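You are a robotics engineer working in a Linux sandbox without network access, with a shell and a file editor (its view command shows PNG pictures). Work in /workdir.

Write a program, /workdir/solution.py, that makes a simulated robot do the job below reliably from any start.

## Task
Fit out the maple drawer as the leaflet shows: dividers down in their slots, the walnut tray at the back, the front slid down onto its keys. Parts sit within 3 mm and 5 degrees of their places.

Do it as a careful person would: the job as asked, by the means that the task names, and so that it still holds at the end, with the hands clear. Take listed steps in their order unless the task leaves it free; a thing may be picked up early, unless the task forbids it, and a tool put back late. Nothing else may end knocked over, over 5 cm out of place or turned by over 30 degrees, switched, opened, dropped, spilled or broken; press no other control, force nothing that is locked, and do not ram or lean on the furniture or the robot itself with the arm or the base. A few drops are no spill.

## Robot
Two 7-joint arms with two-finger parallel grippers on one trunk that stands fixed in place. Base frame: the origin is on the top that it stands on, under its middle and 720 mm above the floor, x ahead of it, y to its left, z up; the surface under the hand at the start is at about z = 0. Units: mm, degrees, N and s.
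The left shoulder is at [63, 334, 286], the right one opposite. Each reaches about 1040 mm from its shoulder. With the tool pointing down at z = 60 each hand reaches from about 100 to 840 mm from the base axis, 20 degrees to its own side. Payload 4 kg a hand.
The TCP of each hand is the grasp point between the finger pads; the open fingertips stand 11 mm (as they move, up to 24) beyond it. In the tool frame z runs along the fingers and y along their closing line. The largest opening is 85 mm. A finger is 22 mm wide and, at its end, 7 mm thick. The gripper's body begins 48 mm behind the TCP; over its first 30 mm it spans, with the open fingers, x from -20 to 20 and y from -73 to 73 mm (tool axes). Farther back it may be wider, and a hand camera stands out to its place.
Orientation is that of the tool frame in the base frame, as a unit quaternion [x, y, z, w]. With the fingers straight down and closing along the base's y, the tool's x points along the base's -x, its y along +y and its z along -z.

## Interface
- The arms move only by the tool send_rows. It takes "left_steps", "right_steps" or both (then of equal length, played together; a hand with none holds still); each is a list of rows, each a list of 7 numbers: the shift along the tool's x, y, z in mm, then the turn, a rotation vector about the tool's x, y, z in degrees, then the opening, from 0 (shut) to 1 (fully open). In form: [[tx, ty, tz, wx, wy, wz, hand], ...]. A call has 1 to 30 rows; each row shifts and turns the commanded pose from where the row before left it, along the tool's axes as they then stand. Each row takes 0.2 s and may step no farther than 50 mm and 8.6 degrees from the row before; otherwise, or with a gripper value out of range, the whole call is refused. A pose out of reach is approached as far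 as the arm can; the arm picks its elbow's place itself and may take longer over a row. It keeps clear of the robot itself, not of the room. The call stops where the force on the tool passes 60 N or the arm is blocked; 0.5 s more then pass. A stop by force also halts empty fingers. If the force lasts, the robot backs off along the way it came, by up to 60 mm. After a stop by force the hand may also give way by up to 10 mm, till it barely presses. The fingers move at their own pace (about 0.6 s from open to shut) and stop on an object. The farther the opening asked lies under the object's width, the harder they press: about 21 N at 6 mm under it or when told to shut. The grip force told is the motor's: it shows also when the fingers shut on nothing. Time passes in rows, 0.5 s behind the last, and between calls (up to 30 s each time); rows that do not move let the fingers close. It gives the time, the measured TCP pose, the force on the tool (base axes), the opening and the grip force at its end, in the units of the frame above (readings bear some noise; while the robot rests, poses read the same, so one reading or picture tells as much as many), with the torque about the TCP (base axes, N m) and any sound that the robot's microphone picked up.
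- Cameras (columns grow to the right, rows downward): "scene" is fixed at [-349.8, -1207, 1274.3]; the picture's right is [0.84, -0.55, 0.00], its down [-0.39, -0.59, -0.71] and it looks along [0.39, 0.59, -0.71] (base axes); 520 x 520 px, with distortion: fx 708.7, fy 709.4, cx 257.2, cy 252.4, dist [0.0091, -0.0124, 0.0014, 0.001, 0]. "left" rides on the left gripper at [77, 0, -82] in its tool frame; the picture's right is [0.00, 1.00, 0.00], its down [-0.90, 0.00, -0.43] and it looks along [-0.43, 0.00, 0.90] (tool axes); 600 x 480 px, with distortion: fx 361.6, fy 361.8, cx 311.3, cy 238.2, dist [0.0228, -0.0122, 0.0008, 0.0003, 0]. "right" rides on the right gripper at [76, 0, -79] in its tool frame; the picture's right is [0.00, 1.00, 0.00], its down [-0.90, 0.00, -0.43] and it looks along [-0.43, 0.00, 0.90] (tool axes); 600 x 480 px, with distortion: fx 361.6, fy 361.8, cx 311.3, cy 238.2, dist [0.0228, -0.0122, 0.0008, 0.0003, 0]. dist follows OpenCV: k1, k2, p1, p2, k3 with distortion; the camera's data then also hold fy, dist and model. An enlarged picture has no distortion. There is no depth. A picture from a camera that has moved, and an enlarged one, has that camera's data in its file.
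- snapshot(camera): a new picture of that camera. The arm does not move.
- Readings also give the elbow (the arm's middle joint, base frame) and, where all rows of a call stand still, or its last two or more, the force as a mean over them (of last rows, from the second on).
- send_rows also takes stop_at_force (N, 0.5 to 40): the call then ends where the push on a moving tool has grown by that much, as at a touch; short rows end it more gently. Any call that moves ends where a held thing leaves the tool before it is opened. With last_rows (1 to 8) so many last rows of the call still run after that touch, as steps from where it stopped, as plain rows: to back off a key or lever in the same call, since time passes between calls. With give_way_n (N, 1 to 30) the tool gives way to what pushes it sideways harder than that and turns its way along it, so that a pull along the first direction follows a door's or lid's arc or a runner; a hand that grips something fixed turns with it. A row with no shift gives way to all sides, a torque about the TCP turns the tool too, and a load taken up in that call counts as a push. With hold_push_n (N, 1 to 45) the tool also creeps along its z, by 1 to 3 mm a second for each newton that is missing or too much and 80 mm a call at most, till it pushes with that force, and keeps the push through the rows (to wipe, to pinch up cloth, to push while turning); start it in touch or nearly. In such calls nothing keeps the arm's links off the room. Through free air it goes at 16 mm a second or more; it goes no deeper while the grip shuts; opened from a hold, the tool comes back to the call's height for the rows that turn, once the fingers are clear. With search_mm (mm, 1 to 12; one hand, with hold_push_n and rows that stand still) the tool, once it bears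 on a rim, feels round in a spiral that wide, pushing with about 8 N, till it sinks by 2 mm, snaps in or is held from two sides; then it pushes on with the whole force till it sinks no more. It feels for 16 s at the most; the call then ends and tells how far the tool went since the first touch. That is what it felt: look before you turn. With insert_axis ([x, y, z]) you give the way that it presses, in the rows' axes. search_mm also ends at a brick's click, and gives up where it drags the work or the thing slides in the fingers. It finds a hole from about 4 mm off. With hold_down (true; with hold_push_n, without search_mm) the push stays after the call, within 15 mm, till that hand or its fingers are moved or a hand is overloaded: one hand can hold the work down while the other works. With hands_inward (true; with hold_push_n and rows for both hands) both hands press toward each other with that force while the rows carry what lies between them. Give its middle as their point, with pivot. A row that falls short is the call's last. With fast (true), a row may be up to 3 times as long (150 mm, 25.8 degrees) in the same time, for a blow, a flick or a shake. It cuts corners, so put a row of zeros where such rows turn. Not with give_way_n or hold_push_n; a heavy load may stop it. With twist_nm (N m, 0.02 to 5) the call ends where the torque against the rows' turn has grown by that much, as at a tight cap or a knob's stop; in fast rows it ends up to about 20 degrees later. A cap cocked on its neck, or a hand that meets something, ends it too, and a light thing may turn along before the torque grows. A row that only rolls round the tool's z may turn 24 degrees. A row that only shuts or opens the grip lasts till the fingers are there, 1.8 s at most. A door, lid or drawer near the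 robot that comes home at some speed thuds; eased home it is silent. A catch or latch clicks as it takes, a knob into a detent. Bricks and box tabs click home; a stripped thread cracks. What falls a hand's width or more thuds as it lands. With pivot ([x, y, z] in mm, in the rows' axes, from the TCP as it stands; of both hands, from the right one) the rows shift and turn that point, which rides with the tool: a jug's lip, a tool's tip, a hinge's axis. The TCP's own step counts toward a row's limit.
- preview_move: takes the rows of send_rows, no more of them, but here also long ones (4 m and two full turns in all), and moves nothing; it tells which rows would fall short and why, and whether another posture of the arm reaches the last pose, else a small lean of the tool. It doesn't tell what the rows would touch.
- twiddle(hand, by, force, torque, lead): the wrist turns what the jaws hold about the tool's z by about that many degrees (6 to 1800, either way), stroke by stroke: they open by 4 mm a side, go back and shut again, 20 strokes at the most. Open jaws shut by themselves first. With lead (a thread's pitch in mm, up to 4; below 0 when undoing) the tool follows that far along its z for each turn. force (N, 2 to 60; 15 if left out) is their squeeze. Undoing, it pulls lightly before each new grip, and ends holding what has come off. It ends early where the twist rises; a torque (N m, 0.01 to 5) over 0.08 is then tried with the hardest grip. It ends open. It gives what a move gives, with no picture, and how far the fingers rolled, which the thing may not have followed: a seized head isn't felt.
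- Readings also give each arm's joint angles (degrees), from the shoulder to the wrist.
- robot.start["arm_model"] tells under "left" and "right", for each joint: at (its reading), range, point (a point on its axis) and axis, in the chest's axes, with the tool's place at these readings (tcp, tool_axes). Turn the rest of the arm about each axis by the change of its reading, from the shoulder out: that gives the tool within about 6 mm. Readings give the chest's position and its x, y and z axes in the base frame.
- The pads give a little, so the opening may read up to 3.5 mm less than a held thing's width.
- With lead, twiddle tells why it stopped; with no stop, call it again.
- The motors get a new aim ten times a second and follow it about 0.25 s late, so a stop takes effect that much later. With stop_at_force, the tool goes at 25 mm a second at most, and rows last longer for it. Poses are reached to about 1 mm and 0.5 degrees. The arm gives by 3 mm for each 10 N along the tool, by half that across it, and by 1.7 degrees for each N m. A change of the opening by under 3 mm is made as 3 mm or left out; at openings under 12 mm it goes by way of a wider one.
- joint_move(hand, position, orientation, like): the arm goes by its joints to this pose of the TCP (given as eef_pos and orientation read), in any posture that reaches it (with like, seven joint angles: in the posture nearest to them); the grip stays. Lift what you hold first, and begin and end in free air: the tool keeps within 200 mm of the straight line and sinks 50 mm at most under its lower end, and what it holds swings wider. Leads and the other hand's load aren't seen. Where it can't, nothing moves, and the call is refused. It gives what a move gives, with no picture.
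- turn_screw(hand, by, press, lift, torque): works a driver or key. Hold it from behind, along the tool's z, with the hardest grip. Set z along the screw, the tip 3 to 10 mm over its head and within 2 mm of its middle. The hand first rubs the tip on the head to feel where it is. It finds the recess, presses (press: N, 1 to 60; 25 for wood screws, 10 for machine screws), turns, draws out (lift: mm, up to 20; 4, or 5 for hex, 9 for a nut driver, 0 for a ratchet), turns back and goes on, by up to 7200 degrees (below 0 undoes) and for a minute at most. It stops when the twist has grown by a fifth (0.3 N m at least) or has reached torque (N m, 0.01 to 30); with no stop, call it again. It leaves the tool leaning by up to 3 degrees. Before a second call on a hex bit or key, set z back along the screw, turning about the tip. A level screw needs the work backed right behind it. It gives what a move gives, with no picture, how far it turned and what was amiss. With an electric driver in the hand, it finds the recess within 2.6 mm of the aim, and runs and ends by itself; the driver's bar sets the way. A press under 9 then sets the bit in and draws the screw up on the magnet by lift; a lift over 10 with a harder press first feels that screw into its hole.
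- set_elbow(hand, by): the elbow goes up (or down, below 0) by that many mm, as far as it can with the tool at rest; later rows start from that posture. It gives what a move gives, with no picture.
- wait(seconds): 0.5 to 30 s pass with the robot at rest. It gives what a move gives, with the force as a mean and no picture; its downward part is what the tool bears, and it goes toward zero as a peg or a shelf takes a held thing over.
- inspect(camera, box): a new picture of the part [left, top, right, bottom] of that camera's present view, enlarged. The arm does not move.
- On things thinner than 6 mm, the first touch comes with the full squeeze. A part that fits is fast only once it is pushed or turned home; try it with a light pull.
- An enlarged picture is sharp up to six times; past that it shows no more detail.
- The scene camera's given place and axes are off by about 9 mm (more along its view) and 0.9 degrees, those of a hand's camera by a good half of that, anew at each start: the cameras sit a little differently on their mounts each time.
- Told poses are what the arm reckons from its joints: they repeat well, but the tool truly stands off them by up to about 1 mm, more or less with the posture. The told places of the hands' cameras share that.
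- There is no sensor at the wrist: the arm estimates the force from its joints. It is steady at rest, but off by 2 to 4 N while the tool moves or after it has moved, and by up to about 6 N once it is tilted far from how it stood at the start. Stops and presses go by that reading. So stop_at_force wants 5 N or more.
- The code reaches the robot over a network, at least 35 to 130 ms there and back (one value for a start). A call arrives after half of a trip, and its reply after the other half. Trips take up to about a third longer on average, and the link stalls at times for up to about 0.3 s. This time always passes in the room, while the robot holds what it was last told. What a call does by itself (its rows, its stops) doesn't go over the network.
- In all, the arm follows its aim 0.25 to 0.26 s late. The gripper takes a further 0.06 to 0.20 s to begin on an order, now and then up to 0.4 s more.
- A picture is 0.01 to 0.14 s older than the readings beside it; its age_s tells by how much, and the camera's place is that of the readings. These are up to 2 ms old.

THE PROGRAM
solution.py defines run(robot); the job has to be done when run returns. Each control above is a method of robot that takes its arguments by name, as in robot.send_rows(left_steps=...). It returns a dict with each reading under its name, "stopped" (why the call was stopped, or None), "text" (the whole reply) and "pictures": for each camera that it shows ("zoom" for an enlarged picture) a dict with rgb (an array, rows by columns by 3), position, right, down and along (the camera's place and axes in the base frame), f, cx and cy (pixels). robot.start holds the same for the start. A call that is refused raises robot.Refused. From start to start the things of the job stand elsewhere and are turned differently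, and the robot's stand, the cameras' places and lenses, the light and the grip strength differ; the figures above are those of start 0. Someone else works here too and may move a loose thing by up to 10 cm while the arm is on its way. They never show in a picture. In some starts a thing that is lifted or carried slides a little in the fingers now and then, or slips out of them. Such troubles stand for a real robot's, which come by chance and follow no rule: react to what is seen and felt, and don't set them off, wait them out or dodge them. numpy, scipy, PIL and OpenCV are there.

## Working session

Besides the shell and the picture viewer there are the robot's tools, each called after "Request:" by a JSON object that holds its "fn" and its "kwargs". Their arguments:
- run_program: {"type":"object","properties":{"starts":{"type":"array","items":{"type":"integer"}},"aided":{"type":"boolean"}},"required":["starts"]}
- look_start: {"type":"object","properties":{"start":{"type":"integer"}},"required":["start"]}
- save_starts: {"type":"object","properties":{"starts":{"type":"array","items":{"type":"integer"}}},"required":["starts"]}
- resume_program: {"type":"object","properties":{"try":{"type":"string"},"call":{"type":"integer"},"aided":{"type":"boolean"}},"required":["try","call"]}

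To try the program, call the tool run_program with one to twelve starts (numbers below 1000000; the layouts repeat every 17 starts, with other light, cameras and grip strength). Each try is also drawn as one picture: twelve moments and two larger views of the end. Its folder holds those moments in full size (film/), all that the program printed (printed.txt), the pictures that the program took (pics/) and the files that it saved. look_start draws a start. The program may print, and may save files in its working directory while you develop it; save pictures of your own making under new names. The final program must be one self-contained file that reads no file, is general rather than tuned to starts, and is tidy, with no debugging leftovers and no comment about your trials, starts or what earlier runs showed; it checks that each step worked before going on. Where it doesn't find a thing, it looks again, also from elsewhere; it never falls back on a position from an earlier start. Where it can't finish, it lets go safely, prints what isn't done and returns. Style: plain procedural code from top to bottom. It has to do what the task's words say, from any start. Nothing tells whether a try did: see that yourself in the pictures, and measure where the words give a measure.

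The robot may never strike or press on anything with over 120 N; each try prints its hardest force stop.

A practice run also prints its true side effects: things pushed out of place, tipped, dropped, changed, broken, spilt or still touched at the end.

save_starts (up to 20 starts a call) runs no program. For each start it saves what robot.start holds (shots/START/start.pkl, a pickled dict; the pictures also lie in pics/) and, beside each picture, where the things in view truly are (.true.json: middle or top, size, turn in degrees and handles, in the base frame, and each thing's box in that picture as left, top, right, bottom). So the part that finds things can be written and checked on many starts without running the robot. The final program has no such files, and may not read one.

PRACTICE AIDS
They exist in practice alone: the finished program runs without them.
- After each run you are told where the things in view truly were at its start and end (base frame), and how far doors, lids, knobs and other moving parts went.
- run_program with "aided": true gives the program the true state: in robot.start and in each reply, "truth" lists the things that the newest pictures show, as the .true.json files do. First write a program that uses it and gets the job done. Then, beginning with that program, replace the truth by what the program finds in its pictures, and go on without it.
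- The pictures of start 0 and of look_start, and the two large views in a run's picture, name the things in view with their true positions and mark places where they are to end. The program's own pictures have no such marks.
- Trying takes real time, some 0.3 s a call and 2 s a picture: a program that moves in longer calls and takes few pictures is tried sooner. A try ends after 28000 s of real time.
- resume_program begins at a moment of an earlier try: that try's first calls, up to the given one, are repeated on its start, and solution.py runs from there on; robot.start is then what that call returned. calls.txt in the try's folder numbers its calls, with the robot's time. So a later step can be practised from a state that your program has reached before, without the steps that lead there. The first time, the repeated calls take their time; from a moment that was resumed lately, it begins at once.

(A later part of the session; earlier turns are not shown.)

```bash
cd /workdir; cat src/c_motion.py src/d_finding.py
```

```text
# ---------------------------------------------------------------- moving

def tip(opening):
    """How far the fingertips stand beyond the TCP."""
    return 24.7 - (opening - 10.7) ** 2 / 405


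def gripper_outline(opening):
    """Points on the outside of the gripper, its camera and the wrist, in the tool's frame."""
    half, end = opening / 2, tip(opening)
    edge = np.array([(11, half, end), (11, half + 7, end), (11, half + 7, end - 5.5), (11, half + 13.5, end - 6.5),
                     (11, half + 13.5, end - 37.5), (14, half + 29, end - 43), (14, half + 30.5, end - 47),
                     (14, 62 + half / 4, -63), (38, 45, -110), (45, 45, -220)])
    edge = np.vstack([np.linspace(a, b, 2 + int(min(8, norm(b - a) / 4))) for a, b in zip(edge, edge[1:])])
    points = [edge * [x, y, 1] for x in (-1, -0.5, 0, 0.5, 1) for y in (-1, 1)]
    camera = [(x, y, -60) for x in np.linspace(50, 100, 6) for y in np.linspace(-45, 45, 10)]
    return np.vstack(points + [camera])


def gripper_blocks(opening):
    """The blocks that the gripper and the wrist fill, in the tool's frame; the camera's is the last."""
    half, end = opening / 2, tip(opening)
    blocks = [((-38, -45, -160), (38, 45, -48)), ((-48, -48, -330), (48, 48, -160))]
    for reach, inner, outer, back, ahead in ((11.5, half - 0.8, half + 14, end - 39, end + 1),
                                             (16, half - 1, half + 36, end - 64, end - 37),
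                                             (20, 0, 65 + half / 4, -85, end - 62)):
        blocks += [((-reach, inner, back), (reach, outer, ahead)), ((-reach, -outer, back), (reach, -inner, ahead))]
    return np.array(blocks + [((38, -45, -130), (100, 45, -60))], float)


def new_hand(name, side):
    """A hand's pose is the one last commanded; mount is how its camera really sits."""
    return SimpleNamespace(name=name, side=side, shoulder=np.array([60.0, side * 330, 286]), parent=None,
                           pose=np.eye(4), opening=85, mount=np.eye(4), offsets=[np.zeros(6)], parked=False)


def place_of(thing):
    """A thing's pose is given in the frame of its parent: the hand or the part that bears it, if any."""
    return thing.pose if thing.parent is None else place_of(thing.parent) @ thing.pose


def put(thing, place):
    thing.pose = place if thing.parent is None else inv(place_of(thing.parent)) @ place


def obstacles(job, *but):
    return [(t.shape.blocks, place_of(t)) for t in job.things if not t.lost and all(t is not b for b in but)]


def load_of(job, hand):
    """The corners of what a hand carries, in the tool's frame."""
    return [corner for t in job.things if t.parent is hand for corner in carry(t.pose, corners_of(t.shape.blocks))]


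def told(job, hand, name):
    return job.reply[f'{hand.name}_{name}']


def told_pose(job, hand):
    return frame(Rotation.from_quat(told(job, hand, 'orientation')).as_matrix(), told(job, hand, 'eef_pos'))


def measured(job, hand):
    """The hand's last reading, less the steady offset between readings and the camera's told place."""
    pose, offset = told_pose(job, hand), np.mean(hand.offsets[-6:], 0)
    return frame(shift(0, 0, 0, *offset[3:])[:3, :3] @ pose[:3, :3], pose[:3, 3] + offset[:3])


def between(start, end, step=48.0):
    """Poses on the straight way from start to end, a row apart, without the start."""
    spin = numbers(inv(start) @ end)[3:]
    way = end[:3, 3] - start[:3, 3]
    count = int(max(1, np.ceil(norm(way) / step), np.ceil(norm(spin) / 8.4)))
    return [frame(start[:3, :3] @ shift(0, 0, 0, *(spin * k / count))[:3, :3], start[:3, 3] + way * k / count)
            for k in range(1, count + 1)]


def follow(job, hand, poses, step=48.0, **options):
    """Send the hand through the poses. Tells whether it went all the way."""
    poses = [pose for a, b in zip([hand.pose] + poses, poses) for pose in between(a, b, step)]
    hand.parked = False
    for first in range(0, len(poses), 30):
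        chain = [hand.pose] + poses[first:first + 30]
        rows = [[*map(float, numbers(inv(a) @ b)), hand.opening / 85] for a, b in zip(chain, chain[1:])]
        job.reply = job.robot.send_rows(**{hand.name + '_steps': rows}, **options)
        hand.pose = chain[-1]
        if job.reply['stopped'] or 'out of reach' in job.reply['text']:
            log('STOP', (job.reply['stopped'] or '')[:75], [l[:150] for l in job.reply['text'].split('\n') if 'reach' in l or 'meet' in l]) #dev
            hand.pose = measured(job, hand)
            return False
    return True


def move(job, hand, target, step=48.0, rest=0, **options):
    return follow(job, hand, [target] * (1 + rest), step, **options)


def set_fingers(job, hand, opening):
    hand.opening = opening
    move(job, hand, hand.pose, rest=1)


def bearing(hand, spot):
    way = spot - hand.shoulder
    return np.degrees(np.arctan2(way[1], way[0]))


def posture(hand, pose):
    """The arm at this pose with its elbow up: wrist from shoulder, elbow height, wrist bend and turn."""
    wrist = pose[:3, 3] - 309.5 * pose[:3, 2] - hand.shoulder
    span = min(max(norm(wrist), 120), 734)
    rise = np.arctan2(wrist[2], norm(wrist[:2])) + np.arccos((421 ** 2 + span ** 2 - 314 ** 2) / (842 * span))
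    elbow = 421 * np.append(np.cos(rise) * wrist[:2] / norm(wrist[:2]), np.sin(rise))
    forearm = (wrist - elbow) @ pose[:3, :3]
    return SimpleNamespace(wrist=wrist, elbow=elbow[2] + 286, turn=np.degrees(np.arctan2(forearm[1], forearm[0])),
                           bend=np.degrees(np.arctan2(norm(forearm[:2]), forearm[2])))


def strain(hand, pose):
    """Zero where the arm is at ease; grows as the pose nears or passes the ends of its joints."""
    arm = posture(hand, pose)
    excess = [256 - norm(arm.wrist), norm(arm.wrist) - 715, 150 - norm(arm.wrist[:2]), 140 - arm.wrist[2] - 286,
              2 * (arm.bend - 110), 15 - arm.bend, (abs(arm.turn) - 145) / 4, 3 * (abs(arm.turn) - 166)]
    return sum(value for value in excess if value > 0)


def easiest(hand, poses):
    return min(poses, key=lambda pose: strain(hand, pose) + abs(posture(hand, pose).turn) / 100)


def within_reach(hand, pose):
    """The pose, moved level toward the shoulder or away from it as far as the arm needs."""
    wrist = posture(hand, pose).wrist
    near, far = np.sqrt(np.maximum(np.array([266, 718]) ** 2 - wrist[2] ** 2, 160 ** 2))
    return shift(*(wrist[:2] * (np.clip(norm(wrist[:2]), near, far) / norm(wrist[:2]) - 1))) @ pose


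def heading(pose):
    """How far a hand is turned about the upright, whatever its lean."""
    return np.degrees(np.arctan2(-pose[1, 0] - pose[0, 1], pose[1, 1] - pose[0, 0]))


def route(job, hand, target, spin, power):
    """Poses to the target: up, across above all things, and down. A high power rights the hand on the way."""
    start, load = hand.pose, load_of(job, hand)
    standing = [t for t in job.things if not t.lost and t.parent is not hand and t.parent is not hand.other]
    safe = max([carry(place_of(t), corners_of(t.shape.blocks))[:, 2].max() + 15 for t in standing] + [100 if load else 150])
    points = np.vstack(load + [gripper_outline(hand.opening)])
    ends = [shift(z=max(0, safe - carry(pose, points)[:, 2].min())) @ pose for pose in (start, target)]
    leans = [numbers(shift(rz=-heading(pose)) @ pose @ DOWN)[3:] for pose in ends]
    way = ends[1][:3, 3] - ends[0][:3, 3]
    count = max(norm(way) / (30 if load else 45), np.hypot(spin, power * norm(leans[1] - leans[0])) / 7.5)
    poses = []
    for part in np.linspace(0, 1, int(count) + 2):
        lean = leans[0] * (1 - part) ** power + leans[1] * part ** power
        pose = shift(*(ends[0][:3, 3] + way * part), rz=heading(start) + spin * part) @ shift(0, 0, 0, *lean) @ DOWN
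        placed = carry(pose, points)
        pose[2, 3] += max(0, safe - placed[:, 2].min())
        if load and np.ptp(load, axis=0).max() > 200 and abs(spin) + norm(way) > 60:
            pose[0, 3] = np.clip(pose[0, 3], 290, 400)
        poses.append(within_reach(hand, pose))
    return [within_reach(hand, ends[0])] + poses + [within_reach(hand, ends[1]), target]


def travel(job, hand, target):
    """Go to a pose by the way that suits the wrist best, and bring the elbow back up."""
    spin = wrap(heading(target) - heading(hand.pose))
    routes = [route(job, hand, target, turn, power) for turn in (spin, spin - np.copysign(360, spin)) for power in (1, 3)]
    poses = min(routes, key=lambda poses: len(poses) + sum(strain(hand, pose) for pose in poses))
    arrived = follow(job, hand, poses + [target] * 2)
    log('travel', hand.name, target[:3, 3].round(), round(heading(target)), arrived, told(job, hand, 'joint angles'), round(posture(hand, target).turn)) #dev
    sag = posture(hand, hand.pose).elbow - told(job, hand, 'elbow')[2]
    if sag > 25 and not job.reply['stopped']:
        job.reply = job.robot.set_elbow(hand=hand.name, by=float(sag))
        log('elbow', sag, told(job, hand, 'joint angles'), job.reply['stopped']) #dev
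        arrived = arrived or move(job, hand, target, rest=2)
    return arrived


def tool_pose(x, y, z, yaw, pitch=0.0):
    """Fingers down; at yaw 180 the camera is on the far side of the hand."""
    return shift(x, y, z, rz=yaw) @ DOWN @ shift(ry=pitch)


def view_pose(spot, yaw, distance, pitch=0.0):
    """The hand's pose that has the spot a little above the middle of its picture."""
    pose = tool_pose(0, 0, 0, yaw, pitch)
    pose[:3, 3] = spot - carry(pose @ MOUNT, distance * np.array([0, -0.15, 0.99]))
    return pose


def park(job, hand):
    """Take a hand to the side, from where its camera sees aslant what is carried over the box."""
    if not hand.parked:
        box = job.box.pose
        ways = {x: np.degrees(np.arctan2(box[1, 3] - hand.side * 570, box[0, 3] - x)) for x in (200, 300, 400, 500)}
        x = min(ways, key=lambda x: abs((ways[x] - yaw_of(box)) % 90 - 45))
        if not load_of(job, hand):
            hand.opening = 85
        travel(job, hand, tool_pose(x, hand.side * 570, 300, ways[x], -32))
        hand.parked = True


def look(job, hand, spot=None):
    """A view from the hand's camera where it stands, enlarged about a spot if one is given."""
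    if spot is None:
        view = make_view(job.robot.snapshot(camera=hand.name)['pictures'][hand.name])
    else:
        seen = carry(inv(hand.pose @ MOUNT), spot)
        left, top = np.clip(360 * seen[:2] / seen[2] + [150, 120], 0, [300, 240]).astype(int).tolist()
        view = make_view(job.robot.inspect(camera=hand.name, box=[left, top, left + 300, top + 240])['pictures']['zoom'])
    reading = told_pose(job, hand)
    hand.offsets.append(np.r_[view.hand[:3, 3] - reading[:3, 3], numbers(view.hand @ inv(reading))[3:]])
    hand.pose = view.hand
    view.blockers = [(gripper_blocks(told(job, hand, 'opening'))[:-1], hand.pose),
                     (gripper_blocks(told(job, hand.other, 'opening')), hand.other.pose)]
    view.told, view.eye = view.eye, view.eye @ hand.mount
    note(view, hand) #dev
    return view


# ---------------------------------------------------------------- finding the things

GOOD_SCORE = 0.42
TABLE = (np.array([[(-900, -1500, -90), (1500, 1500, 0)]], float), np.eye(4))
LEAFLET = (np.array([[(x, -380, 0), (800, 350, z)] for x, z in ((580, 80), (615, 170), (655, 270))], float), np.eye(4))
RACK_BASES = [np.array([[(-half, -end, -46), (half, end, -40)], [(-half, -end, -46), (12 - half, end, -26)],
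                        [(half - 12, -end, -46), (half, end, -26)]] + stand, float)
              for half, end, stand in ((65, 90, [[(-65, 114, -46), (65, 154, -26)]]), (25, 129, []))]
TABLE_SPOTS = [np.array([x, y, 40.0]) for y in range(-500, 501, 200) for x in (250, 450)]


def new_thing(job, kind, pose, lost=False):
    thing = SimpleNamespace(kind=kind, shape=SHAPES[kind], pose=pose, parent=None, lost=lost, seated=False)
    job.things.append(thing)
    return thing


def middle_of(thing):
    return carry(place_of(thing), [0, 0, -thing.shape.size[2] / 2])


def free_hand(job, spot):
    """The empty hand on the side of the spot, with the other one out of its way."""
    hand = min(job.hands, key=lambda hand: (bool(load_of(job, hand)), -hand.side * spot[1]))
    park(job, hand.other)
    hand.opening = 85
    return hand


def survey(job, hand, x, y):
    travel(job, hand, tool_pose(x, y, 490, 180))
    return look(job, hand)


def look_around(job, hand, spot, distance):
    """Views of a spot from four sides."""
    views = []
    for turn, pitch in ((90, 0), (0, 0), (0, 30), (-90, 0)):
        yaw = bearing(hand, spot) + 180 + hand.side * turn
        travel(job, hand, within_reach(hand, view_pose(spot, yaw, distance, pitch)))
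        views.append(look(job, hand))
    return views


def refit(job, views, thing, spread, doubt):
    """Fit a thing anew near where it is taken to be, and give the score. A poor fit changes nothing."""
    guess, others = place_of(thing), obstacles(job, thing)
    pose, score = settle(views, thing.shape, guess, spread, others, 600 + 60 * int(max(spread)))
    pose = refine(views, thing.shape, pose, doubt, others, guess)
    log('refit', thing.kind, round(score, 2), numbers(inv(guess) @ pose)) #dev
    show(views[-1], [(thing.shape, pose, others)], thing.kind) #dev
    if score > GOOD_SCORE - 0.07:
        put(thing, pose)
    return score


def still_there(job, views, thing):
    """Follow a thing that may have been pushed along the table; it is lost if its place shows empty."""
    others = obstacles(job, thing)
    shown = sum(len(in_sight(view, thing.shape, place_of(thing), others)[0]) for view in views)
    if not thing.lost and shown > 0.15 * len(thing.shape.points) * len(views):
        thing.lost = refit(job, views, thing, (12, 12, 0.5, 0, 0, 2), (9, 9, 0.5, 0.1, 0.1, 2)) < GOOD_SCORE
    return not thing.lost


def calibrate(job, hand, view):
    """Find the box, and from its looks from several sides how the camera really sits on the hand."""
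    shape = SHAPES['box']
    corners = corners_of([((-150, -125, -40), (150, 125, 0))])
    box, score = locate([view], shape, 85, spread=(6, 6, 12, 0, 0, 1.5))
    log('box', score, numbers(box)) #dev
    if score < GOOD_SCORE:
        return False
    box, sights = level(box, 85), []
    views = look_around(job, hand, box[:3, 3], 340)
    for view in views:
        pose, _ = settle([view], shape, box, (20, 20, 14, 1, 1, 2), tries=3000)
        pose, _ = settle([view], shape, pose, (4, 4, 6, 1.5, 1.5, 0.7))
        sights.append(inv(view.eye) @ refine([view], shape, pose, (20, 20, 20, 3, 3, 3)))

    def misfit(guess):
        mount, place = shift(*guess[:6]), box @ shift(*guess[6:])
        gaps = [(carry(view.told @ mount @ sight, corners) - carry(place, corners)).ravel() * 300 / sight[2, 3]
                for view, sight in zip(views, sights)]
        return np.concatenate(gaps + [guess[:3] / 20, guess[3:6] / 2, guess[8:11] * [1.0, 4, 4]])

    result = least_squares(misfit, np.zeros(12))
    log('calib', hand.name, result.x, result.fun.std()) #dev
    if result.fun.std() > 0.6:
        return False
    hand.mount = shift(*result.x[:6])
    box = box @ shift(*result.x[6:])
    for view in views:
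        view.eye = view.told @ hand.mount
    job.box.pose = max((box, box @ HALF_TURN), key=lambda pose: score_of(views, shape, pose))
    job.box.lost = False
    return True


def find_box(job, hand):
    """Find the box again after it was moved."""
    old = job.box.pose
    for dx, dy in ((0, 0), (0, 90), (0, -90), (-90, 0)):
        spot = old[:3, 3] + [dx, dy, 0]
        travel(job, hand, within_reach(hand, view_pose(spot, bearing(hand, spot) + 180, 480)))
        views = [look(job, hand)]
        carried = [(t.shape.blocks, place_of(t)) for t in job.things if t.parent is hand]
        pose, score = locate(views, job.box.shape, 85, carried)
        log('BOX again', score, numbers(inv(old) @ pose)) #dev
        if score > GOOD_SCORE - 0.07:
            job.box.pose, job.box.lost = min((pose, pose @ HALF_TURN), key=lambda pose: -pose[:3, 0] @ old[:3, 0]), False
            if still_there(job, views, job.box):
                return
    raise RuntimeError('the box is not to be seen')


def find_rack(job, hand, number, view):
    """Find a rack by the parts that stand in it, and take a closer look at it."""
    members = RACKS[number]
    group = group_shape([(SHAPES[kind], place) for kind, place in members])
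    others = obstacles(job)
    pose, score = locate([view], group, 46, others)
    log('rack', score, numbers(pose)) #dev
    if score < GOOD_SCORE - 0.07:
        return False
    views = []
    for turn in (90, -90):
        travel(job, hand, easiest(hand, [view_pose(pose[:3, 3], yaw_of(pose) + turn + a, 320) for a in (-60, -30, 0, 30, 60)]))
        views.append(look(job, hand))
    pose, score = max((settle(views, group, pose @ turn, (3, 3, 2, 0, 0, 1), others) for turn in (np.eye(4), HALF_TURN)),
                      key=lambda entry: entry[1])
    if score < GOOD_SCORE:
        return False
    pose = refine(views, group, pose, (5, 5, 1, 0.1, 0.1, 1), others)
    log('rack', score, numbers(pose)) #dev
    for kind, place in members:
        new_thing(job, kind, pose @ place)
    job.racks.append((RACK_BASES[number], pose))
    return True


def search(job, thing):
    """Look for a lost part around where it was last, then farther and farther off."""
    last = middle_of(thing) * [1, 1, 0] + [0, 0, 40]
    spots = [last] + sorted(TABLE_SPOTS, key=lambda spot: norm(spot - last))
    for _ in range(len(spots)):
        spot = spots.pop(0)
        hand = free_hand(job, spot)
        views = look_around(job, hand, spot, 330)
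        for other in job.things:
            if other.kind in ('box', 'tray', 'front') and other.parent is None:
                still_there(job, views, other)
        if job.box.lost:
            find_box(job, hand)
        others = obstacles(job)
        pose, score = locate_anyhow(views, thing.shape, spot, others + job.racks, others + [TABLE])
        log('SEARCH', thing.kind, score, numbers(pose)); searched(job, views, thing, spot, pose, score) #dev
        if score > GOOD_SCORE - 0.07:
            thing.pose = pose
            if norm(middle_of(thing)[:2] - spot[:2]) < 110:
                thing.lost = False
                return
            spots.insert(0, middle_of(thing) * [1, 1, 0] + [0, 0, 40])
    raise RuntimeError(f'a {thing.kind} part is not to be seen')


def take_stock(job):
    """Each hand finds the box, and then the rack and the loose part on its side."""
    for hand, number, kind, height in zip(job.hands[::-1], (1, 0), ('tray', 'front'), (33, 107)):
        park(job, hand.other)
        if not any(calibrate(job, hand, survey(job, hand, x, hand.side * y))
                   for x, y in ((480, 90), (480, 0), (400, 0), (520, -80), (400, 180))):
            raise RuntimeError('the box is not to be seen')
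        for x, y in ((490, 420), (490, 280), (420, 520), (400, 350), (520, 150)):
            view = survey(job, hand, x, hand.side * y)
            if find_rack(job, hand, number, view):
                break
        else:
            raise RuntimeError('a rack is not to be seen')
        pose, score = locate([view], SHAPES[kind], height, obstacles(job), (5, 5, 4, 0, 0, 1.5))
        log(kind, score, numbers(pose)) #dev
        search(job, new_thing(job, kind, pose if score > GOOD_SCORE else job.racks[-1][1], lost=True))
```

```bash
cd /workdir; cat src/e_taking.py src/f_job.py
```

```text
# ---------------------------------------------------------------- taking a part

def holds(thing):
    """Where the fingers can take a part: a pose on it (z inward, y across), the width there, offsets, depths."""
    length, width, height = thing.shape.size
    offsets = np.arange(8, length / 2 - 9, 8 if length < 100 else 16)
    offsets = np.r_[0, offsets, -offsets]
    if thing.kind == 'tray':
        return [(shift(y=y) @ DOWN, 8, offsets, range(10, 22, 2)) for y in (-48, 48)]
    if thing.kind == 'front':
        found = [(shift(0, -32, -52.5, rx=-90) @ shift(rz=turn), 22, [0], (14, 10)) for turn in range(0, 180, 30)]
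        edge, width, depths = shift(y=-3), 22, (14, 22, 30)
    else:
        found = [(shift(0, 3 * side, -height / 2, rx=90 * side), height, offsets, (5, 10)) for side in (-1, 1)]
        edge, depths = np.eye(4), range(10, 22, 2)
    return found + [(edge @ DOWN, width, offsets, depths), (edge @ shift(z=-height), width, offsets, depths[::2])] + [
        (edge @ shift(end * length / 2, 0, -height / 2, ry=-90 * end), width, [0], depths[::2]) for end in (-1, 1)]


def grips(thing):
    """Ways to take a part as it lies, the best first. Only a grip on its top, near the middle, is fit to seat it."""
    place, found = place_of(thing), []
    leans = {lean: shift(ry=lean) for lean in range(-60, 61, 5)}
    for hold, width, offsets, depths in holds(thing):
        _, across, inward = -(place @ hold)[2, :3]
        slope = -np.degrees(np.arctan2(across, inward)) if inward > -0.5 and abs(across) > 0.05 else 0
        for roll, lean, turn in product({0, *np.clip([slope / 2, slope], -35, 35)}, leans, (np.eye(4), HALF_TURN)):
            slant, finish = shift(rx=roll), turn @ leans[lean] @ shift(z=-tip(width))
            tilt = np.degrees(np.arccos(np.clip(-(place @ hold @ slant @ finish)[2, 2], -1, 1)))
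            if tilt > 70 or (abs(lean) > 25 and tilt > abs(lean) - 1):
                continue
            for offset, depth in product(offsets, depths):
                at, sunk = hold @ frame(np.eye(3), [offset, 0, 0]), frame(np.eye(3), [0, 0, depth]) @ finish
                fit = hold[2, 2] < -0.9 and abs(offset) <= min(40, thing.shape.size[0] / 4)
                cost = tilt / 4 + abs(lean) / 4 + abs(roll) / 2 - depth + (abs(offset) / 3 if fit else 45 + abs(abs(offset) - 36) / 2)
                deeper = frame(np.eye(3), [0, 0, width / 2 * abs(np.sin(np.radians(roll)))])
                found.append(SimpleNamespace(cost=cost, fit=fit, width=width, opening=width + 9 + abs(roll) / 3,
                                             reach=at @ slant @ deeper @ sunk, grip=at @ sunk))
    return sorted(found, key=lambda option: option.cost)


def way_back(pose):
    """The steepest way in which open fingers come off what they straddle."""
    way = np.array([0, 0, 1]) - pose[2, 1] * pose[:3, 1]
    return way / norm(way) if pose[2, 2] < -0.8 else -pose[:3, 2]


def seat_cost(job, hand, thing, grip, width, parent, seat):
    """What it costs to seat a part that is held in this way; infinite where the hand has no room."""
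    final = place_of(parent) @ seat @ shift(z=STOP_SHORT.get(thing.kind, 0)) @ grip
    room = clearance(carry(final, gripper_outline(width + 6)), obstacles(job, thing) + job.racks + [LEAFLET])
    effort = strain(hand, final) + strain(hand, shift(z=110) @ final) + abs(posture(hand, final).turn) / 100
    return effort + 5 * max(0, 3 - room) if room > 0.5 else np.inf


def choose_grip(job, hands, thing, parent, seats):
    """The hand and the grip that reach a part with ease and have room; None if there is none."""
    place = place_of(thing)
    others = obstacles(job) + job.racks + [TABLE, LEAFLET]
    if thing.parent is hands[0].other:
        others.append((gripper_blocks(told(job, thing.parent, 'opening')) + [[-2], [2]], thing.parent.pose))
    best, least = None, 150
    for option, hand in product(grips(thing), hands):
        pose = place @ option.reach
        total = option.cost + 6 * (hand.parked and not hand.other.parked)
        if option.cost > least:
            break
        total += 15 * sum(norm(pose - failed) < 9 for failed in job.failed)
        total += strain(hand, pose) + strain(hand, shift(*(110 * way_back(pose))) @ pose)
        if total > least:
            continue
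        outline = carry(pose, gripper_outline(option.opening))
        room = clearance(outline, others)
        if room < 0.5 or min(clearance(outline + gap * way_back(pose), others) for gap in (10, 25, 50)) < 0.5:
            continue
        total += 5 * max(0, 3 - room)
        if option.fit and total < least:
            total += min(60, *(seat_cost(job, hand, thing, option.grip, option.width, parent, seat) for seat in seats))
        if total < least:
            best, least = SimpleNamespace(hand=hand, **vars(option)), total
            best.note = f'room {room:.1f} turn {posture(hand, pose).turn:.0f}' #dev
    if best: log('grip', thing.kind, best.hand.name, 'fit' if best.fit else 'UNFIT', f'{best.cost:.0f}/{least:.0f} w {best.width}', numbers(DOWN @ best.grip @ shift(z=tip(best.width))).round(), best.note) #dev
    return best


def holding(job, hand, thing):
    """Whether the part is still between the fingers. If not, it is lost, and the hand rises."""
    if thing.parent is hand and told(job, hand, 'opening') < 2.5:
        log('DROPPED', thing.kind, hand.pose[:3, 3]) #dev
        let_go(job, hand, thing, 12)
        thing.lost = True
    return thing.parent is hand


def let_go(job, hand, thing, opening):
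    """Open the fingers and draw them off the part."""
    if thing.parent is hand:
        thing.pose, thing.parent = place_of(thing), None
    set_fingers(job, hand, opening)
    move(job, hand, shift(*(45 * way_back(hand.pose))) @ hand.pose, 15)


def pick(job, thing, plan):
    """Come near, look once more, feel the way down and shut the fingers. Tells whether they hold the part."""
    hand = plan.hand
    hand.opening = plan.opening
    pose = place_of(thing) @ plan.reach
    job.failed.append(pose)
    if not travel(job, hand, shift(*(110 * way_back(pose))) @ pose):
        return False
    axes = np.abs(place_of(thing)[:3, :3].T @ pose[:3, :3])
    doubt = np.r_[axes @ [0.7, 2, 0.3], axes @ [0.1, 0.05, 0.5]]
    if refit(job, [look(job, hand)], thing, 1.3 * doubt, doubt) < GOOD_SCORE - 0.07:
        return False
    pose = place_of(thing) @ plan.reach
    move(job, hand, shift(*(60 * way_back(pose))) @ pose)
    move(job, hand, pose, 5, 2, stop_at_force=10)
    if norm(measured(job, hand)[:3, 3] - pose[:3, 3]) < 4:
        set_fingers(job, hand, 0)
        log('closed', told(job, hand, 'opening'), told(job, hand, 'grip_force'), numbers(inv(pose) @ measured(job, hand)), told(job, hand, 'ft_force')) #dev
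        if abs(told(job, hand, 'opening') - plan.width) < 3.5:
            missed = numbers(inv(measured(job, hand)) @ pose) * [1, 0, 1, 0, 1, 0]
            thing.parent, thing.pose, thing.width = hand, shift(*missed) @ inv(plan.grip), plan.width
            job.failed.pop()
            return True
    let_go(job, hand, thing, plan.opening)
    return False


def lift(job, hand, thing):
    """Raise a part off what bears it, setting it level if it nearly is."""
    place = place_of(thing)
    corners = corners_of(thing.shape.blocks)
    aim = level(place) if place[2, 2] > 0.9 and abs(place[2, 1]) < 0.1 else place
    rise = 25 + (carry(place, corners) - carry(aim, corners))[:, 2].max()
    free = move(job, hand, shift(z=rise) @ aim @ inv(thing.pose), 5, stop_at_force=22)
    if holding(job, hand, thing) and not free:
        job.failed.append(hand.pose)
        let_go(job, hand, thing, thing.width + 9)
    return thing.parent is hand


def hand_over(job, thing, parent, seats):
    """Hold a part out, so that the other hand can take it by its top."""
    giver, taker = thing.parent, thing.parent.other
    centre = shift(z=thing.shape.size[2] / 2)

    def effort(place):
        first = place @ inv(thing.pose)
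        second = easiest(taker, [place @ shift(z=10, rz=turn) @ DOWN for turn in (0, 180)])
        wrists = [pose[:3, 3] - 310 * pose[:3, 2] for pose in (first, second)]
        return (strain(giver, first) + strain(taker, second) + strain(taker, second @ shift(z=-110))
                + max(0, 400 - giver.side * (wrists[0][1] - wrists[1][1])) / 10
                + sum(max(0, wrist[0] - 480) for wrist in wrists) / 5
                + 20 * max(first[2, 2], second[2, 2]) + abs(place[2, 0]) * thing.shape.size[0] / 10)

    turns = Rotation.random(2500, random_state=0).as_matrix()
    place = min((frame(turn, [370, 0, 220]) @ centre for turn in turns), key=effort)
    log('hold out', effort(place), numbers(place)) #dev
    travel(job, giver, place @ inv(thing.pose))
    if not holding(job, giver, thing):
        return
    views = [look(job, giver), look(job, taker, middle_of(thing))]
    refit(job, views, thing, (4, 4, 4, 15, 5, 5), (4, 4, 4, 15, 8, 8))
    plan = choose_grip(job, [taker], thing, parent, seats)
    width = thing.width
    if plan and pick(job, thing, plan):
        let_go(job, giver, thing, width + 12)
        park(job, giver)
        holding(job, taker, thing)
    else:
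        park(job, taker)
        set_fingers(job, giver, 0)
        holding(job, giver, thing)


# ---------------------------------------------------------------- the job

# How far above its seat a part meets the mouth of a slot, a notch or a key.
MOUTHS = {'long': (77,), 'cross': (77, 20), 'middle': (40, 20), 'side': (77, 40, 20),
          'tray': (37,), 'slat': (28,), 'front': (71,)}
# The front is let go before the inner finger meets the box, and pushed the rest of the way.
STOP_SHORT = {'front': 14}
FRONT_SEAT = shift(0, -133, 20)


def drag_box(job, way):
    """Take the box by the wall that faces against the way, and slide it along the table."""
    box = job.box
    hand = free_hand(job, box.pose[:3, 3] - 150 * way / norm(way))
    walls = [shift(0, -119), shift(144, 0, rz=90), shift(0, 119, rz=180), shift(-144, 0, rz=270)]
    others = obstacles(job)
    poses = [box.pose @ wall @ shift(along, 0, tip(12) - 16, rz=turn) @ DOWN
             for wall in walls for along in (0, -40, 40) for turn in (0, 180)]
    grip = min(poses, key=lambda pose: strain(hand, pose) + abs(posture(hand, pose).turn) / 50
               + norm(np.cross(pose[:3, 3] - box.pose[:3, 3], way / norm(way))) / 10
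               + 20 * max(0, 2 - clearance(carry(pose, gripper_outline(26)), others + [LEAFLET])))
    hand.opening = 26
    travel(job, hand, shift(z=110) @ grip)
    if still_there(job, [look(job, hand)], box):
        move(job, hand, shift(z=25) @ grip)
        if move(job, hand, grip, stop_at_force=12):
            set_fingers(job, hand, 0)
            move(job, hand, shift(*way) @ grip, 3, 2, stop_at_force=25)
            box.pose = shift(*(measured(job, hand) - grip)[:2, 3]) @ box.pose
        let_go(job, hand, box, 26)
    travel(job, hand, within_reach(hand, view_pose(box.pose[:3, 3], bearing(hand, box.pose[:3, 3]) + 180, 340)))
    if not still_there(job, [look(job, hand)], box):
        find_box(job, hand)


def make_room(job):
    """Slide the box a little if the hand would not fit between it and a rack, or the front not before it."""
    box = job.box
    waiting = [t for t in job.things if t.parent is None and not t.lost and t is not box]
    racked = [t for t in waiting if t.shape.size[1] == 6 and abs(t.pose[2, 3] - 6 - t.shape.size[2]) < 3 and t.pose[2, 2] > 0.99]
    fingers = [carry(t.pose @ shift(z=tip(6) - 14) @ DOWN, gripper_outline(15)[:-60]) for t in racked]
    fingers = np.vstack(fingers + [[(0, 0, 999)]])
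    front = carry(box.pose @ FRONT_SEAT, [(x, y, -100) for x in np.linspace(-155, 155, 32) for y in (-13, 8)])
    walls = carry(box.pose, block_shape([((-150, -131, -80), (150, 125, -70))], 10).points)
    solids = [(t.shape.blocks, t.pose) for t in waiting] + job.racks + [LEAFLET]

    def shortfall(way):
        rooms = (clearance(fingers - way, [(box.shape.blocks, box.pose)]), clearance(front + way, job.racks))
        return sum(max(0, 2.5 - room) for room in rooms) + max(0, -clearance(walls + way, solids)) / 3

    if shortfall(np.zeros(3)) > 1:
        ways = [length * np.array([np.cos(a), np.sin(a), 0]) for length in range(4, 45, 4) for a in np.radians(range(0, 360, 30))]
        way = min(ways, key=lambda way: norm(way) + 20 * shortfall(way))
        log('room', shortfall(np.zeros(3)), way, shortfall(way)) #dev
        if shortfall(way) < shortfall(np.zeros(3)) - 1:
            drag_box(job, way * (1 + 3 / norm(way)))


def measure_slide(job, hand, thing):
    """Let the other hand's camera tell whether the part has slid or tipped in the fingers."""
    box, place = job.box, place_of(thing)
    view = look(job, hand.other, (middle_of(thing) + box.pose[:3, 3]) / 2)
    others = obstacles(job, box)
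    seen, _ = settle([view], box.shape, box.pose, (3, 3, 3, 0, 0, 0), others)
    seen = refine([view], box.shape, seen, (2, 2, 3, 0.05, 0.05, 0.1), others, box.pose)
    log('observer off', seen[:3, 3] - box.pose[:3, 3]) #dev
    view.eye = shift(*(box.pose - seen)[:3, 3]) @ view.eye
    others = obstacles(job, thing)
    tipping = 8 if thing.kind == 'tray' else 0.5
    pose, score = settle([view], thing.shape, place, (4, 1, 12, tipping, 10, 0.3), others, 4000)
    pose = refine([view], thing.shape, pose, (2, 1, 10, tipping, 8, 0.3), others, place)
    slide = numbers(inv(place) @ pose)
    log('SLIDE', round(score, 2), slide); show(view, [(thing.shape, pose, others)], 'obs') #dev
    slide *= np.abs(slide) > [1.5, 99, 1.2, 0.7 if thing.kind == 'tray' else 99, 0.4, 99]
    if score > GOOD_SCORE - 0.07:
        put(thing, place @ shift(*slide))


def line_up(job, hand, thing, parent):
    """See in one picture how the part sits in the hand and where the box stands. Tells whether that is found."""
    views = [look(job, hand)]
    true_held(job, views[-1], thing) #dev
    refit(job, views, thing, (1, 1, 0, 0, 0, 0.5), (0.5, 1, 0.1, 0.02, 0.05, 0.5))
    if not still_there(job, views, job.box):
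        return False
    if parent is not job.box:
        refit(job, views, parent, (3, 5, 1, 0, 0, 1), (3, 5, 0.5, 0.1, 0.1, 1))
    return True


def sway(thing, row, size):
    """A small to and fro of the part: sideways, lengthwise and round its upright."""
    side, along, twist = np.sin(2 * np.pi * row / np.array([8, 10, 13])) * size
    if thing.kind == 'front':
        return shift(1.5 * along, 1.2 * min(size, 1.7) + 0.5 * side)
    return shift(0.9 * along, side, rz=np.degrees(0.6 * twist / (thing.shape.size[0] / 2)))


def lower(job, hand, thing, goal):
    """Let a part down, swaying all the while and slowly at each mouth. Gives the height left above its seat."""
    mouths, end = MOUTHS[thing.kind], STOP_SHORT.get(thing.kind, -1.5)
    height = mouths[0] + 4
    for size in (1.2, 1.7, 2.2):
        heights = [height]
        while heights[-1] > end:
            slow = any(-4 < heights[-1] - mouth < 4 for mouth in mouths) or (size > 1.2 and len(heights) < 20)
            heights.append(max(end, heights[-1] - (0.33 if slow else 1.5)))
        poses = [goal @ shift(z=z) @ sway(thing, row, size * min(1, (z - end) / 6)) @ inv(thing.pose)
                 for row, z in enumerate(heights + [end] * 2)]
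        follow(job, hand, poses, stop_at_force=12)
        height = (inv(goal) @ measured(job, hand) @ thing.pose)[2, 3]
        log('LOWERED', size, numbers(inv(goal) @ measured(job, hand) @ thing.pose), told(job, hand, 'ft_force')) #dev
        if height < end + 4.5 or told(job, hand, 'opening') < 2.5:
            break
    return height - end


def insert(job, hand, thing, parent, seats):
    """Carry a part over its seat, line it up and let it down. Gives the seat where it was let go, if it was."""
    entry, aside = MOUTHS[thing.kind][0], -6 * (thing.kind == 'front')
    seat = min(seats, key=lambda seat: seat_cost(job, hand, thing, inv(thing.pose), thing.width, parent, seat))

    def over(height, y=aside):
        return place_of(parent) @ seat @ shift(0, y, height) @ inv(thing.pose)

    hover = 110 + thing.shape.size[2] - (place_of(parent) @ seat)[2, 3]
    travel(job, hand, over(hover))
    if not holding(job, hand, thing) or not line_up(job, hand, thing, parent):
        return None
    measure_slide(job, hand, thing)
    move(job, hand, over(hover))
    move(job, hand, over(entry + 7), 5, 2, stop_at_force=12)
    if not holding(job, hand, thing) or not line_up(job, hand, thing, parent):
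        return None
    left = lower(job, hand, thing, place_of(parent) @ seat)
    if not holding(job, hand, thing):
        return None
    if left < 11:
        let_go(job, hand, thing, thing.width + 7)
        return seat
    move(job, hand, over(hover, 0), 5, stop_at_force=25)
    holding(job, hand, thing)
    return None


def push_home(job, hand, place):
    """Push a part down with the shut fingertips on the middle of its top."""
    set_fingers(job, hand, 0)
    pose = min([place @ shift(z=tip(0), rz=turn) @ DOWN for turn in (0, 180)], key=lambda pose: norm(pose - hand.pose))
    move(job, hand, shift(z=25) @ pose)
    move(job, hand, shift(z=-6) @ pose, 3, 2, stop_at_force=18)
    log('pushed', numbers(inv(pose) @ measured(job, hand)), told(job, hand, 'ft_force')) #dev
    move(job, hand, shift(z=40) @ pose, 15)


def look_at_seat(job, hand, thing, parent, seat):
    """Look at a part that was let go from both sides; it is lost if it doesn't show near its seat."""
    thing.pose, views = place_of(parent) @ seat, []
    above = shift(z=75) @ hand.pose
    for side in (-60, 60):
        move(job, hand, within_reach(hand, above @ shift(y=side)), rest=2)
        views.append(look(job, hand))
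    still_there(job, views, job.box)
    if parent is not job.box:
        refit(job, views, parent, (2, 2, 1, 0, 0, 0.5), (3, 3, 0.7, 0.2, 0.2, 1))
    thing.pose = place_of(parent) @ seat
    thing.lost = refit(job, views, thing, (1, 1, 4, 0, 3, 0.5), (1, 1, 5, 0.5, 3, 0.5)) < GOOD_SCORE


def seat_taken(thing, parent, seats):
    """The seat that a part is in, if any. A part that is the same both ways may be turned round."""
    corners = corners_of(thing.shape.blocks)
    for seat, flip in product(seats, flips(thing.shape)[:4 if thing.kind == 'slat' else 1]):
        gaps = np.abs(carry(inv(place_of(parent) @ seat) @ thing.pose @ flip, corners) - corners).max(0)
        if (gaps < ([2.8, 3, 2.2] if thing.kind == 'tray' else [2.5, 2.5, 2.2])).all():
            return seat
    return None


def fit_part(job, thing, parent, seats):
    """Bring a part into one of the seats, whatever befalls it on the way."""
    job.failed = []
    for _ in range(30):
        hand = next((hand for hand in job.hands if thing.parent is hand), None)
        if job.box.lost:
            find_box(job, hand or free_hand(job, job.box.pose[:3, 3]))
            make_room(job)
        elif thing.lost:
            search(job, thing)
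        elif hand is None:
            seat = seat_taken(thing, parent, seats)
            if seat is not None:
                thing.parent, thing.pose, thing.seated = parent, seat, True
                return
            plan = choose_grip(job, job.hands, thing, parent, seats)
            if plan is None:
                raise RuntimeError(f'a {thing.kind} part lies where the fingers have no room')
            park(job, plan.hand.other)
            thing.lost = not (pick(job, thing, plan) and lift(job, plan.hand, thing))
            tried(job, thing) #dev
        elif min(seat_cost(job, hand, thing, inv(thing.pose), thing.width, parent, seat) for seat in seats) > 60 or not by_top(thing):
            hand_over(job, thing, parent, seats)
        else:
            park(job, hand.other)
            seat = insert(job, hand, thing, parent, seats)
            if seat is not None:
                if thing.kind in STOP_SHORT:
                    push_home(job, hand, place_of(parent) @ seat)
                look_at_seat(job, hand, thing, parent, seat)
    raise RuntimeError(f'a {thing.kind} part does not go into its place')


def by_top(thing):
    """Whether a part is held by its faces, from its top and near its middle."""
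    grip = inv(thing.pose)
    return abs(grip[1, 1]) > 0.9 and grip[2, 2] < -0.4 and abs(carry(grip, [0, 0, 20])[0]) < min(48, thing.shape.size[0] / 4 + 6)


def both_ways(seat):
    return [seat, seat @ HALF_TURN]


# The leaflet's steps: the part, what it goes into, and the seats that it may take.
STEPS = ([('long', 'box', [shift(x, 0, -37, rz=90)]) for x in (-46, 46)]
         + [('cross', 'box', both_ways(shift(0, y, -37))) for y in (64, 12)]
         + [('middle', 'box', both_ways(shift(0, -70, -37)))]
         + [('side', 'box', [shift(92.3, -40, -37), shift(-92.3, -40, -37, rz=180)])] * 2
         + [('tray', 'box', both_ways(shift(0, 59.8, -4)))]
         + [('slat', 'tray', [seat for x in (-65.8, 0, 65.8) for seat in both_ways(shift(x, rz=90))])] * 3
         + [('front', 'box', [FRONT_SEAT])])


def assemble(job):
    for kind, into, seats in STEPS[sum(t.seated for t in job.things):]:
        log('=====', kind); checkpoint(job) #dev
        thing = next(t for t in job.things if t.kind == kind and not t.seated)
        parent = next(t for t in job.things if t.kind == into)
        taken = [t.pose[:3, 3] for t in job.things if t.parent is parent]
        make_room(job)
        fit_part(job, thing, parent, [seat for seat in seats if all(norm(seat[:3, 3] - spot) > 20 for spot in taken)])


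def run(robot):
    left, right = new_hand('left', 1), new_hand('right', -1)
    left.other, right.other = right, left
    job = SimpleNamespace(robot=robot, reply=robot.start, hands=[left, right], things=[], racks=[], failed=[])
    job.box = new_thing(job, 'box', shift(350, 0, 85), lost=True)
    for hand in job.hands:
        hand.pose = measured(job, hand)
    job = resumed(job) #dev
    try:
        if not job.racks: #dev
         take_stock(job)
        assemble(job)
    except (RuntimeError, robot.Refused) as trouble:
        print('Not done:', trouble)
        log(traceback.format_exc()) #dev
    for hand in job.hands:
        park(job, hand)
```

```bash
cd /workdir; cat dev/build.py dev/wrap.py dev/data.py
```

```text
# usage: build.py [final] [extra.py] [NAME=python-expr] [resume=runs/xxx:call]
import sys,glob,pickle,base64,zlib
src=''.join(open(f).read() for f in sorted(glob.glob('/workdir/src/[a-z]_*.py')))
if 'final' in sys.argv:
    src=''.join(l for l in src.splitlines(True) if not l.rstrip().endswith('#dev')).replace('         take_stock','        take_stock')
else:
    for a in sys.argv[1:]:
        if a.startswith('resume='):
            d,n=a[7:].split(':'); pts=pickle.load(open(d+'/notes.pkl','rb'))[1]
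            if int(n) not in pts: sys.exit(f'checkpoints: {sorted(pts)}')
            src+=f'\nSTATE={base64.b64encode(zlib.compress(pts[int(n)]))!r}\nSTATE_CALL={n}\n'
        elif '=' in a: src+='\n'+a+'\n'
        else: src+='\n'+open(a).read()
    src+=open('/workdir/dev/wrap.py').read()
compile(src,'solution.py','exec')
open('/workdir/solution.py','w').write(src); print(len(src.splitlines()),'lines')


# ======== development wrapper (not part of the final program)
import os, pickle, traceback, time, base64, zlib
np.set_printoptions(precision=2, suppress=True, linewidth=220, legacy='1.25')
DEV = SimpleNamespace(n=0, calls=[], job=None, file=None, notes=[], points={}, drop=False, rng=np.random.default_rng(globals().get('SEED', 0)), dropped=[])
def log(*a):
    if DEV.file is None: DEV.file = open('log.txt', 'w')
    print(f'[{DEV.n}]', *[round(float(x), 2) if isinstance(x, (float, np.floating)) else x for x in a], file=DEV.file, flush=True)
def _bare(job): return SimpleNamespace(**{k: v for k, v in vars(job).items() if k not in ('robot', 'reply')})
def checkpoint(job): DEV.points[DEV.n] = pickle.dumps(_bare(job))
def resumed(job):
    if 'STATE' in globals():
        old = pickle.loads(zlib.decompress(base64.b64decode(STATE))); old.robot = job.robot; DEV.n = STATE_CALL
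        for t in old.things: t.shape = SHAPES[t.kind]
        old.reply = job.robot.wait(seconds=0.5); job = old
    DEV.job = job
    if 'prepare' in globals(): prepare(job)
    return job
def note(view, hand): view.n = DEV.n; view.mount = hand.mount
def show(view, items, tag='', sc=1.5):
    im = np.clip(view.image**2-8, 0, 255).astype(np.uint8)[:, :, ::-1]
    im = cv2.resize(im, None, fx=sc, fy=sc, interpolation=cv2.INTER_CUBIC)
    for shape, pose, *o in items:
        pts, _ = in_sight(view, shape, pose, o[0] if o else ())
        for u in pixels(view, carry(inv(view.eye)@pose, pts)):
            cv2.circle(im, tuple(int(round(v*16)) for v in (u+.5)*sc-.5), 14, (255, 0, 0), -1, cv2.LINE_AA, 4)
    cv2.putText(im, f'{view.n} {tag}', (5, 25), 0, .8, (0, 0, 255), 2)
    cv2.imwrite(f'fit{view.n:03d}{tag}.jpg', im)
def _true(kind, near, back=1):
    ts = [t for c in DEV.calls[-back:] if isinstance(c[2], dict) for t in c[2].get('truth', []) if kind in t['name']]
    return min(ts, key=lambda t: norm(np.array(t['centre'])-near)) if ts else None
def _mid(thing, P):
    b = thing.shape.blocks.reshape(-1, 3); return carry(P, (b.min(0)+b.max(0))/2)
def true_held(job, view, thing):
    P = place_of(thing); mid = _mid(thing, P); t = _true(thing.kind, mid)
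    if t:
        d = (np.array(t['centre'])-mid)@P[:3, :3]
        log('TRUE' + ('SLIP' if norm(d) > 3 or t['tilt'] > 1 else ''), d.round(1), 'tilt', t['tilt'])
def searched(job, views, thing, spot, pose, score):
    mid = _mid(thing, pose); ts = {tuple(t['centre']): t for c in DEV.calls[-9:] if isinstance(c[2], dict) for t in c[2].get('truth', []) if thing.kind in t['name']}
    known = [middle_of(t) for t in job.things if t.kind == thing.kind and t is not thing]
    ts = [t for c, t in ts.items() if all(norm(np.array(c)-k) > 5 for k in known)]
    if ts: log('LIES', ts[0]['centre'], ts[0]['yaw'], 'tilt', ts[0]['tilt'], 'found', mid.round(), 'tilt', round(np.degrees(np.arccos(pose[2, 2]))), 'OK' if norm(mid-ts[0]['centre']) < 3.5 else 'WRONG')
    slim = [(v.n, v.eye, v.blockers) for v in views]
    DEV.notes.append(('search', slim, thing.kind, spot, pose, score, ts, pickle.dumps(_bare(job))))
    show(views[1], [(thing.shape, pose, obstacles(job))], 'search')
def tried(job, thing):
    if thing.kind in globals().get('DROPS', ()) and not thing.lost and not any(thing is t for t in DEV.dropped):
        DEV.drop = True; DEV.dropped.append(thing)
def _slim(r):
    r = dict(r)
    if r.get('pictures'): r['pictures'] = {k: {a: (cv2.imencode('.png', b)[1] if a == 'rgb' else b) for a, b in p.items()} for k, p in r['pictures'].items()}
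    return r
class _Spy:
    def __init__(s, robot):
        s._r = robot; s.start = robot.start; s.Refused = robot.Refused; DEV.calls.append(('start', {}, _slim(robot.start)))
    def __getattr__(s, name):
        def call(**kw):
            if name == 'send_rows' and DEV.drop:
                key = next(k for k in kw if k.endswith('_steps')); rows = [list(r) for r in kw[key]]
                if rows[0][6] == 0 and len(rows) > 8:
                    DEV.drop = False; k = int(DEV.rng.integers(3, len(rows)-3)); rows = rows[:k+5]
                    for r in rows[k:k+3]: r[6] = 0.6
                    rows += [[0]*7]*2
                    r = dict(call(**{key: rows[:30]})); r['stopped'] = 'forced drop'
                    if r[key[:-5]+'opening'] > 2: r = dict(call(**{key: [[0]*7]*2})); r['stopped'] = 'forced drop'
                    return r
            DEV.n += 1
            try: r = getattr(s._r, name)(**kw)
            except s.Refused as e:
                log('REFUSED', name, e); DEV.calls.append((name, kw, str(e))); raise
            DEV.calls.append((name, kw, dict(_slim(r), n=DEV.n)))
            if r.get('heard'): log('SOUND', r['heard'])
            return r
        return call
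_run = run
def run(robot):
    t0 = time.time()
    try: _run(_Spy(robot))
    except Exception:
        log(traceback.format_exc()); print(traceback.format_exc()[-300:])
    log('END', round(time.time()-t0), 's real')
    pickle.dump(DEV.calls, open('calls.pkl', 'wb')); pickle.dump((DEV.notes, DEV.points), open('notes.pkl', 'wb'))
import sys,pickle,json,glob,time,numpy as np,cv2
np.set_printoptions(precision=2,suppress=True,linewidth=200)
for f in sorted(glob.glob('/workdir/src/[ab]_*.py')): exec(compile(open(f).read(),f,'exec'))
def truth_of(k):
    T={}
    for f in glob.glob(f'/workdir/shots/{k%17}/pics/*.true.json'):
        for t in json.load(open(f))['things']: T[(t['name'],tuple(t['centre']))]=t
    return list(T.values())
def kind_of(n):
    for k in('box','tray','long','cross','middle','side','slat','front','leaflet'):
        if k in n: return k
def true_pose(t):
    k=kind_of(t['name']); P=shift(*t['centre'][:2],t['foot_top_z'][1],rz=t['yaw'])
    return P@shift(y={"box":3,"front":12}.get(k,0))
def load(d):
    S={}
    for s in pickle.load(open(d+'/shots.pkl','rb')):
        p=dict(s['pic'])
        if p['rgb'].ndim<3: p['rgb']=cv2.imdecode(p['rgb'],1)
        S[s['name']]=p
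    return S
def draw(view,items,sc=1.5):
    im=np.clip(view.image**2-8,0,255).astype(np.uint8)[:,:,::-1]
    im=cv2.resize(im,None,fx=sc,fy=sc,interpolation=cv2.INTER_CUBIC)
    for shape,pose,*o in items:
        pts,_=in_sight(view,shape,pose,o[0] if o else ())
        for u in pixels(view,carry(inv(view.eye)@pose,pts)):
            cv2.circle(im,tuple(int(round(v*16)) for v in (u+.5)*sc-.5),12,(255,0,0),-1,cv2.LINE_AA,4)
    return im
def mont(ims,name,cols=2):
    ims=[cv2.resize(i,ims[0].shape[1::-1]) for i in ims]
    while len(ims)%cols: ims.append(ims[0]*0)
    cv2.imwrite(name,np.vstack([np.hstack(ims[i:i+cols]) for i in range(0,len(ims),cols)]))
def calls_of(d):
    C=pickle.load(open(d+'/calls.pkl','rb'))
    return C
def pic_of(C,n):
    p=dict(list(C[n][2]['pictures'].values())[0]); p['rgb']=cv2.imdecode(p['rgb'],1); return p
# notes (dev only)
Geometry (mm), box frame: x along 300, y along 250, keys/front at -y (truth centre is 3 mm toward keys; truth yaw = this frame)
box 300x250x85 wall 12 floor 8; slots 7 wide 4 deep, no lead-in; long slots x=+-46; side slots y=-40 (CORRECTED) (side div), 12, 64 (cross)
```

```bash
cd /workdir; python3 dev/build.py
```

```text
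1356 lines
```

Request:
{"fn": "run_program", "kwargs": {"starts": [4], "aided": true}}

```text
start 4: the program ran to its end; ended at 509 s after 439 calls; force stops 0; side effects: drawer long0 is still touched; picture: runs/013_start4/film.png
truly, at the start (base frame, mm): maple drawer box middle [384.0, -44.0, 43.0], turned 2.0 degrees; long divider middle [355.0, 150.0, 26.0], turned 0.0 degrees; long divider middle [355.0, 240.0, 26.0], turned 0.0 degrees; cross divider middle [355.0, 195.0, 26.0], turned 0.0 degrees; cross divider middle [355.0, 285.0, 26.0], turned 0.0 degrees; side divider middle [240.0, -415.0, 26.0], turned -90.0 degrees; side divider middle [326.0, -415.0, 26.0], turned -90.0 degrees; middle divider middle [283.0, -415.0, 26.0], turned -90.0 degrees; walnut top tray middle [329.0, -248.0, 17.0], turned 0.0 degrees; walnut slat middle [369.0, -415.0, 20.0], turned -90.0 degrees; walnut slat middle [412.0, -415.0, 20.0], turned -90.0 degrees; walnut slat middle [455.0, -415.0, 20.0], turned -90.0 degrees; sage drawer front middle [362.0, 460.0, 53.0], turned 11.0 degrees; drawer leaflet middle [665.0, -7.0, 133.0], turned -88.0 degrees
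truly, at the end (base frame, mm): maple drawer box middle [384.0, -44.0, 43.0], turned 2.0 degrees; long divider middle [202.0, 558.0, 277.0], turned 107.0 degrees; long divider middle [355.0, 240.0, 26.0], turned 0.0 degrees; cross divider middle [355.0, 195.0, 26.0], turned 0.0 degrees; cross divider middle [355.0, 285.0, 26.0], turned 0.0 degrees; side divider middle [240.0, -415.0, 26.0], turned -90.0 degrees; side divider middle [326.0, -415.0, 26.0], turned -90.0 degrees; middle divider middle [283.0, -415.0, 26.0], turned -90.0 degrees; walnut top tray middle [329.0, -248.0, 17.0], turned 0.0 degrees; walnut slat middle [369.0, -415.0, 20.0], turned -90.0 degrees; walnut slat middle [412.0, -415.0, 20.0], turned -90.0 degrees; walnut slat middle [455.0, -415.0, 20.0], turned -90.0 degrees; sage drawer front middle [362.0, 460.0, 53.0], turned 11.0 degrees
Not done: a long part does not go into its place
```

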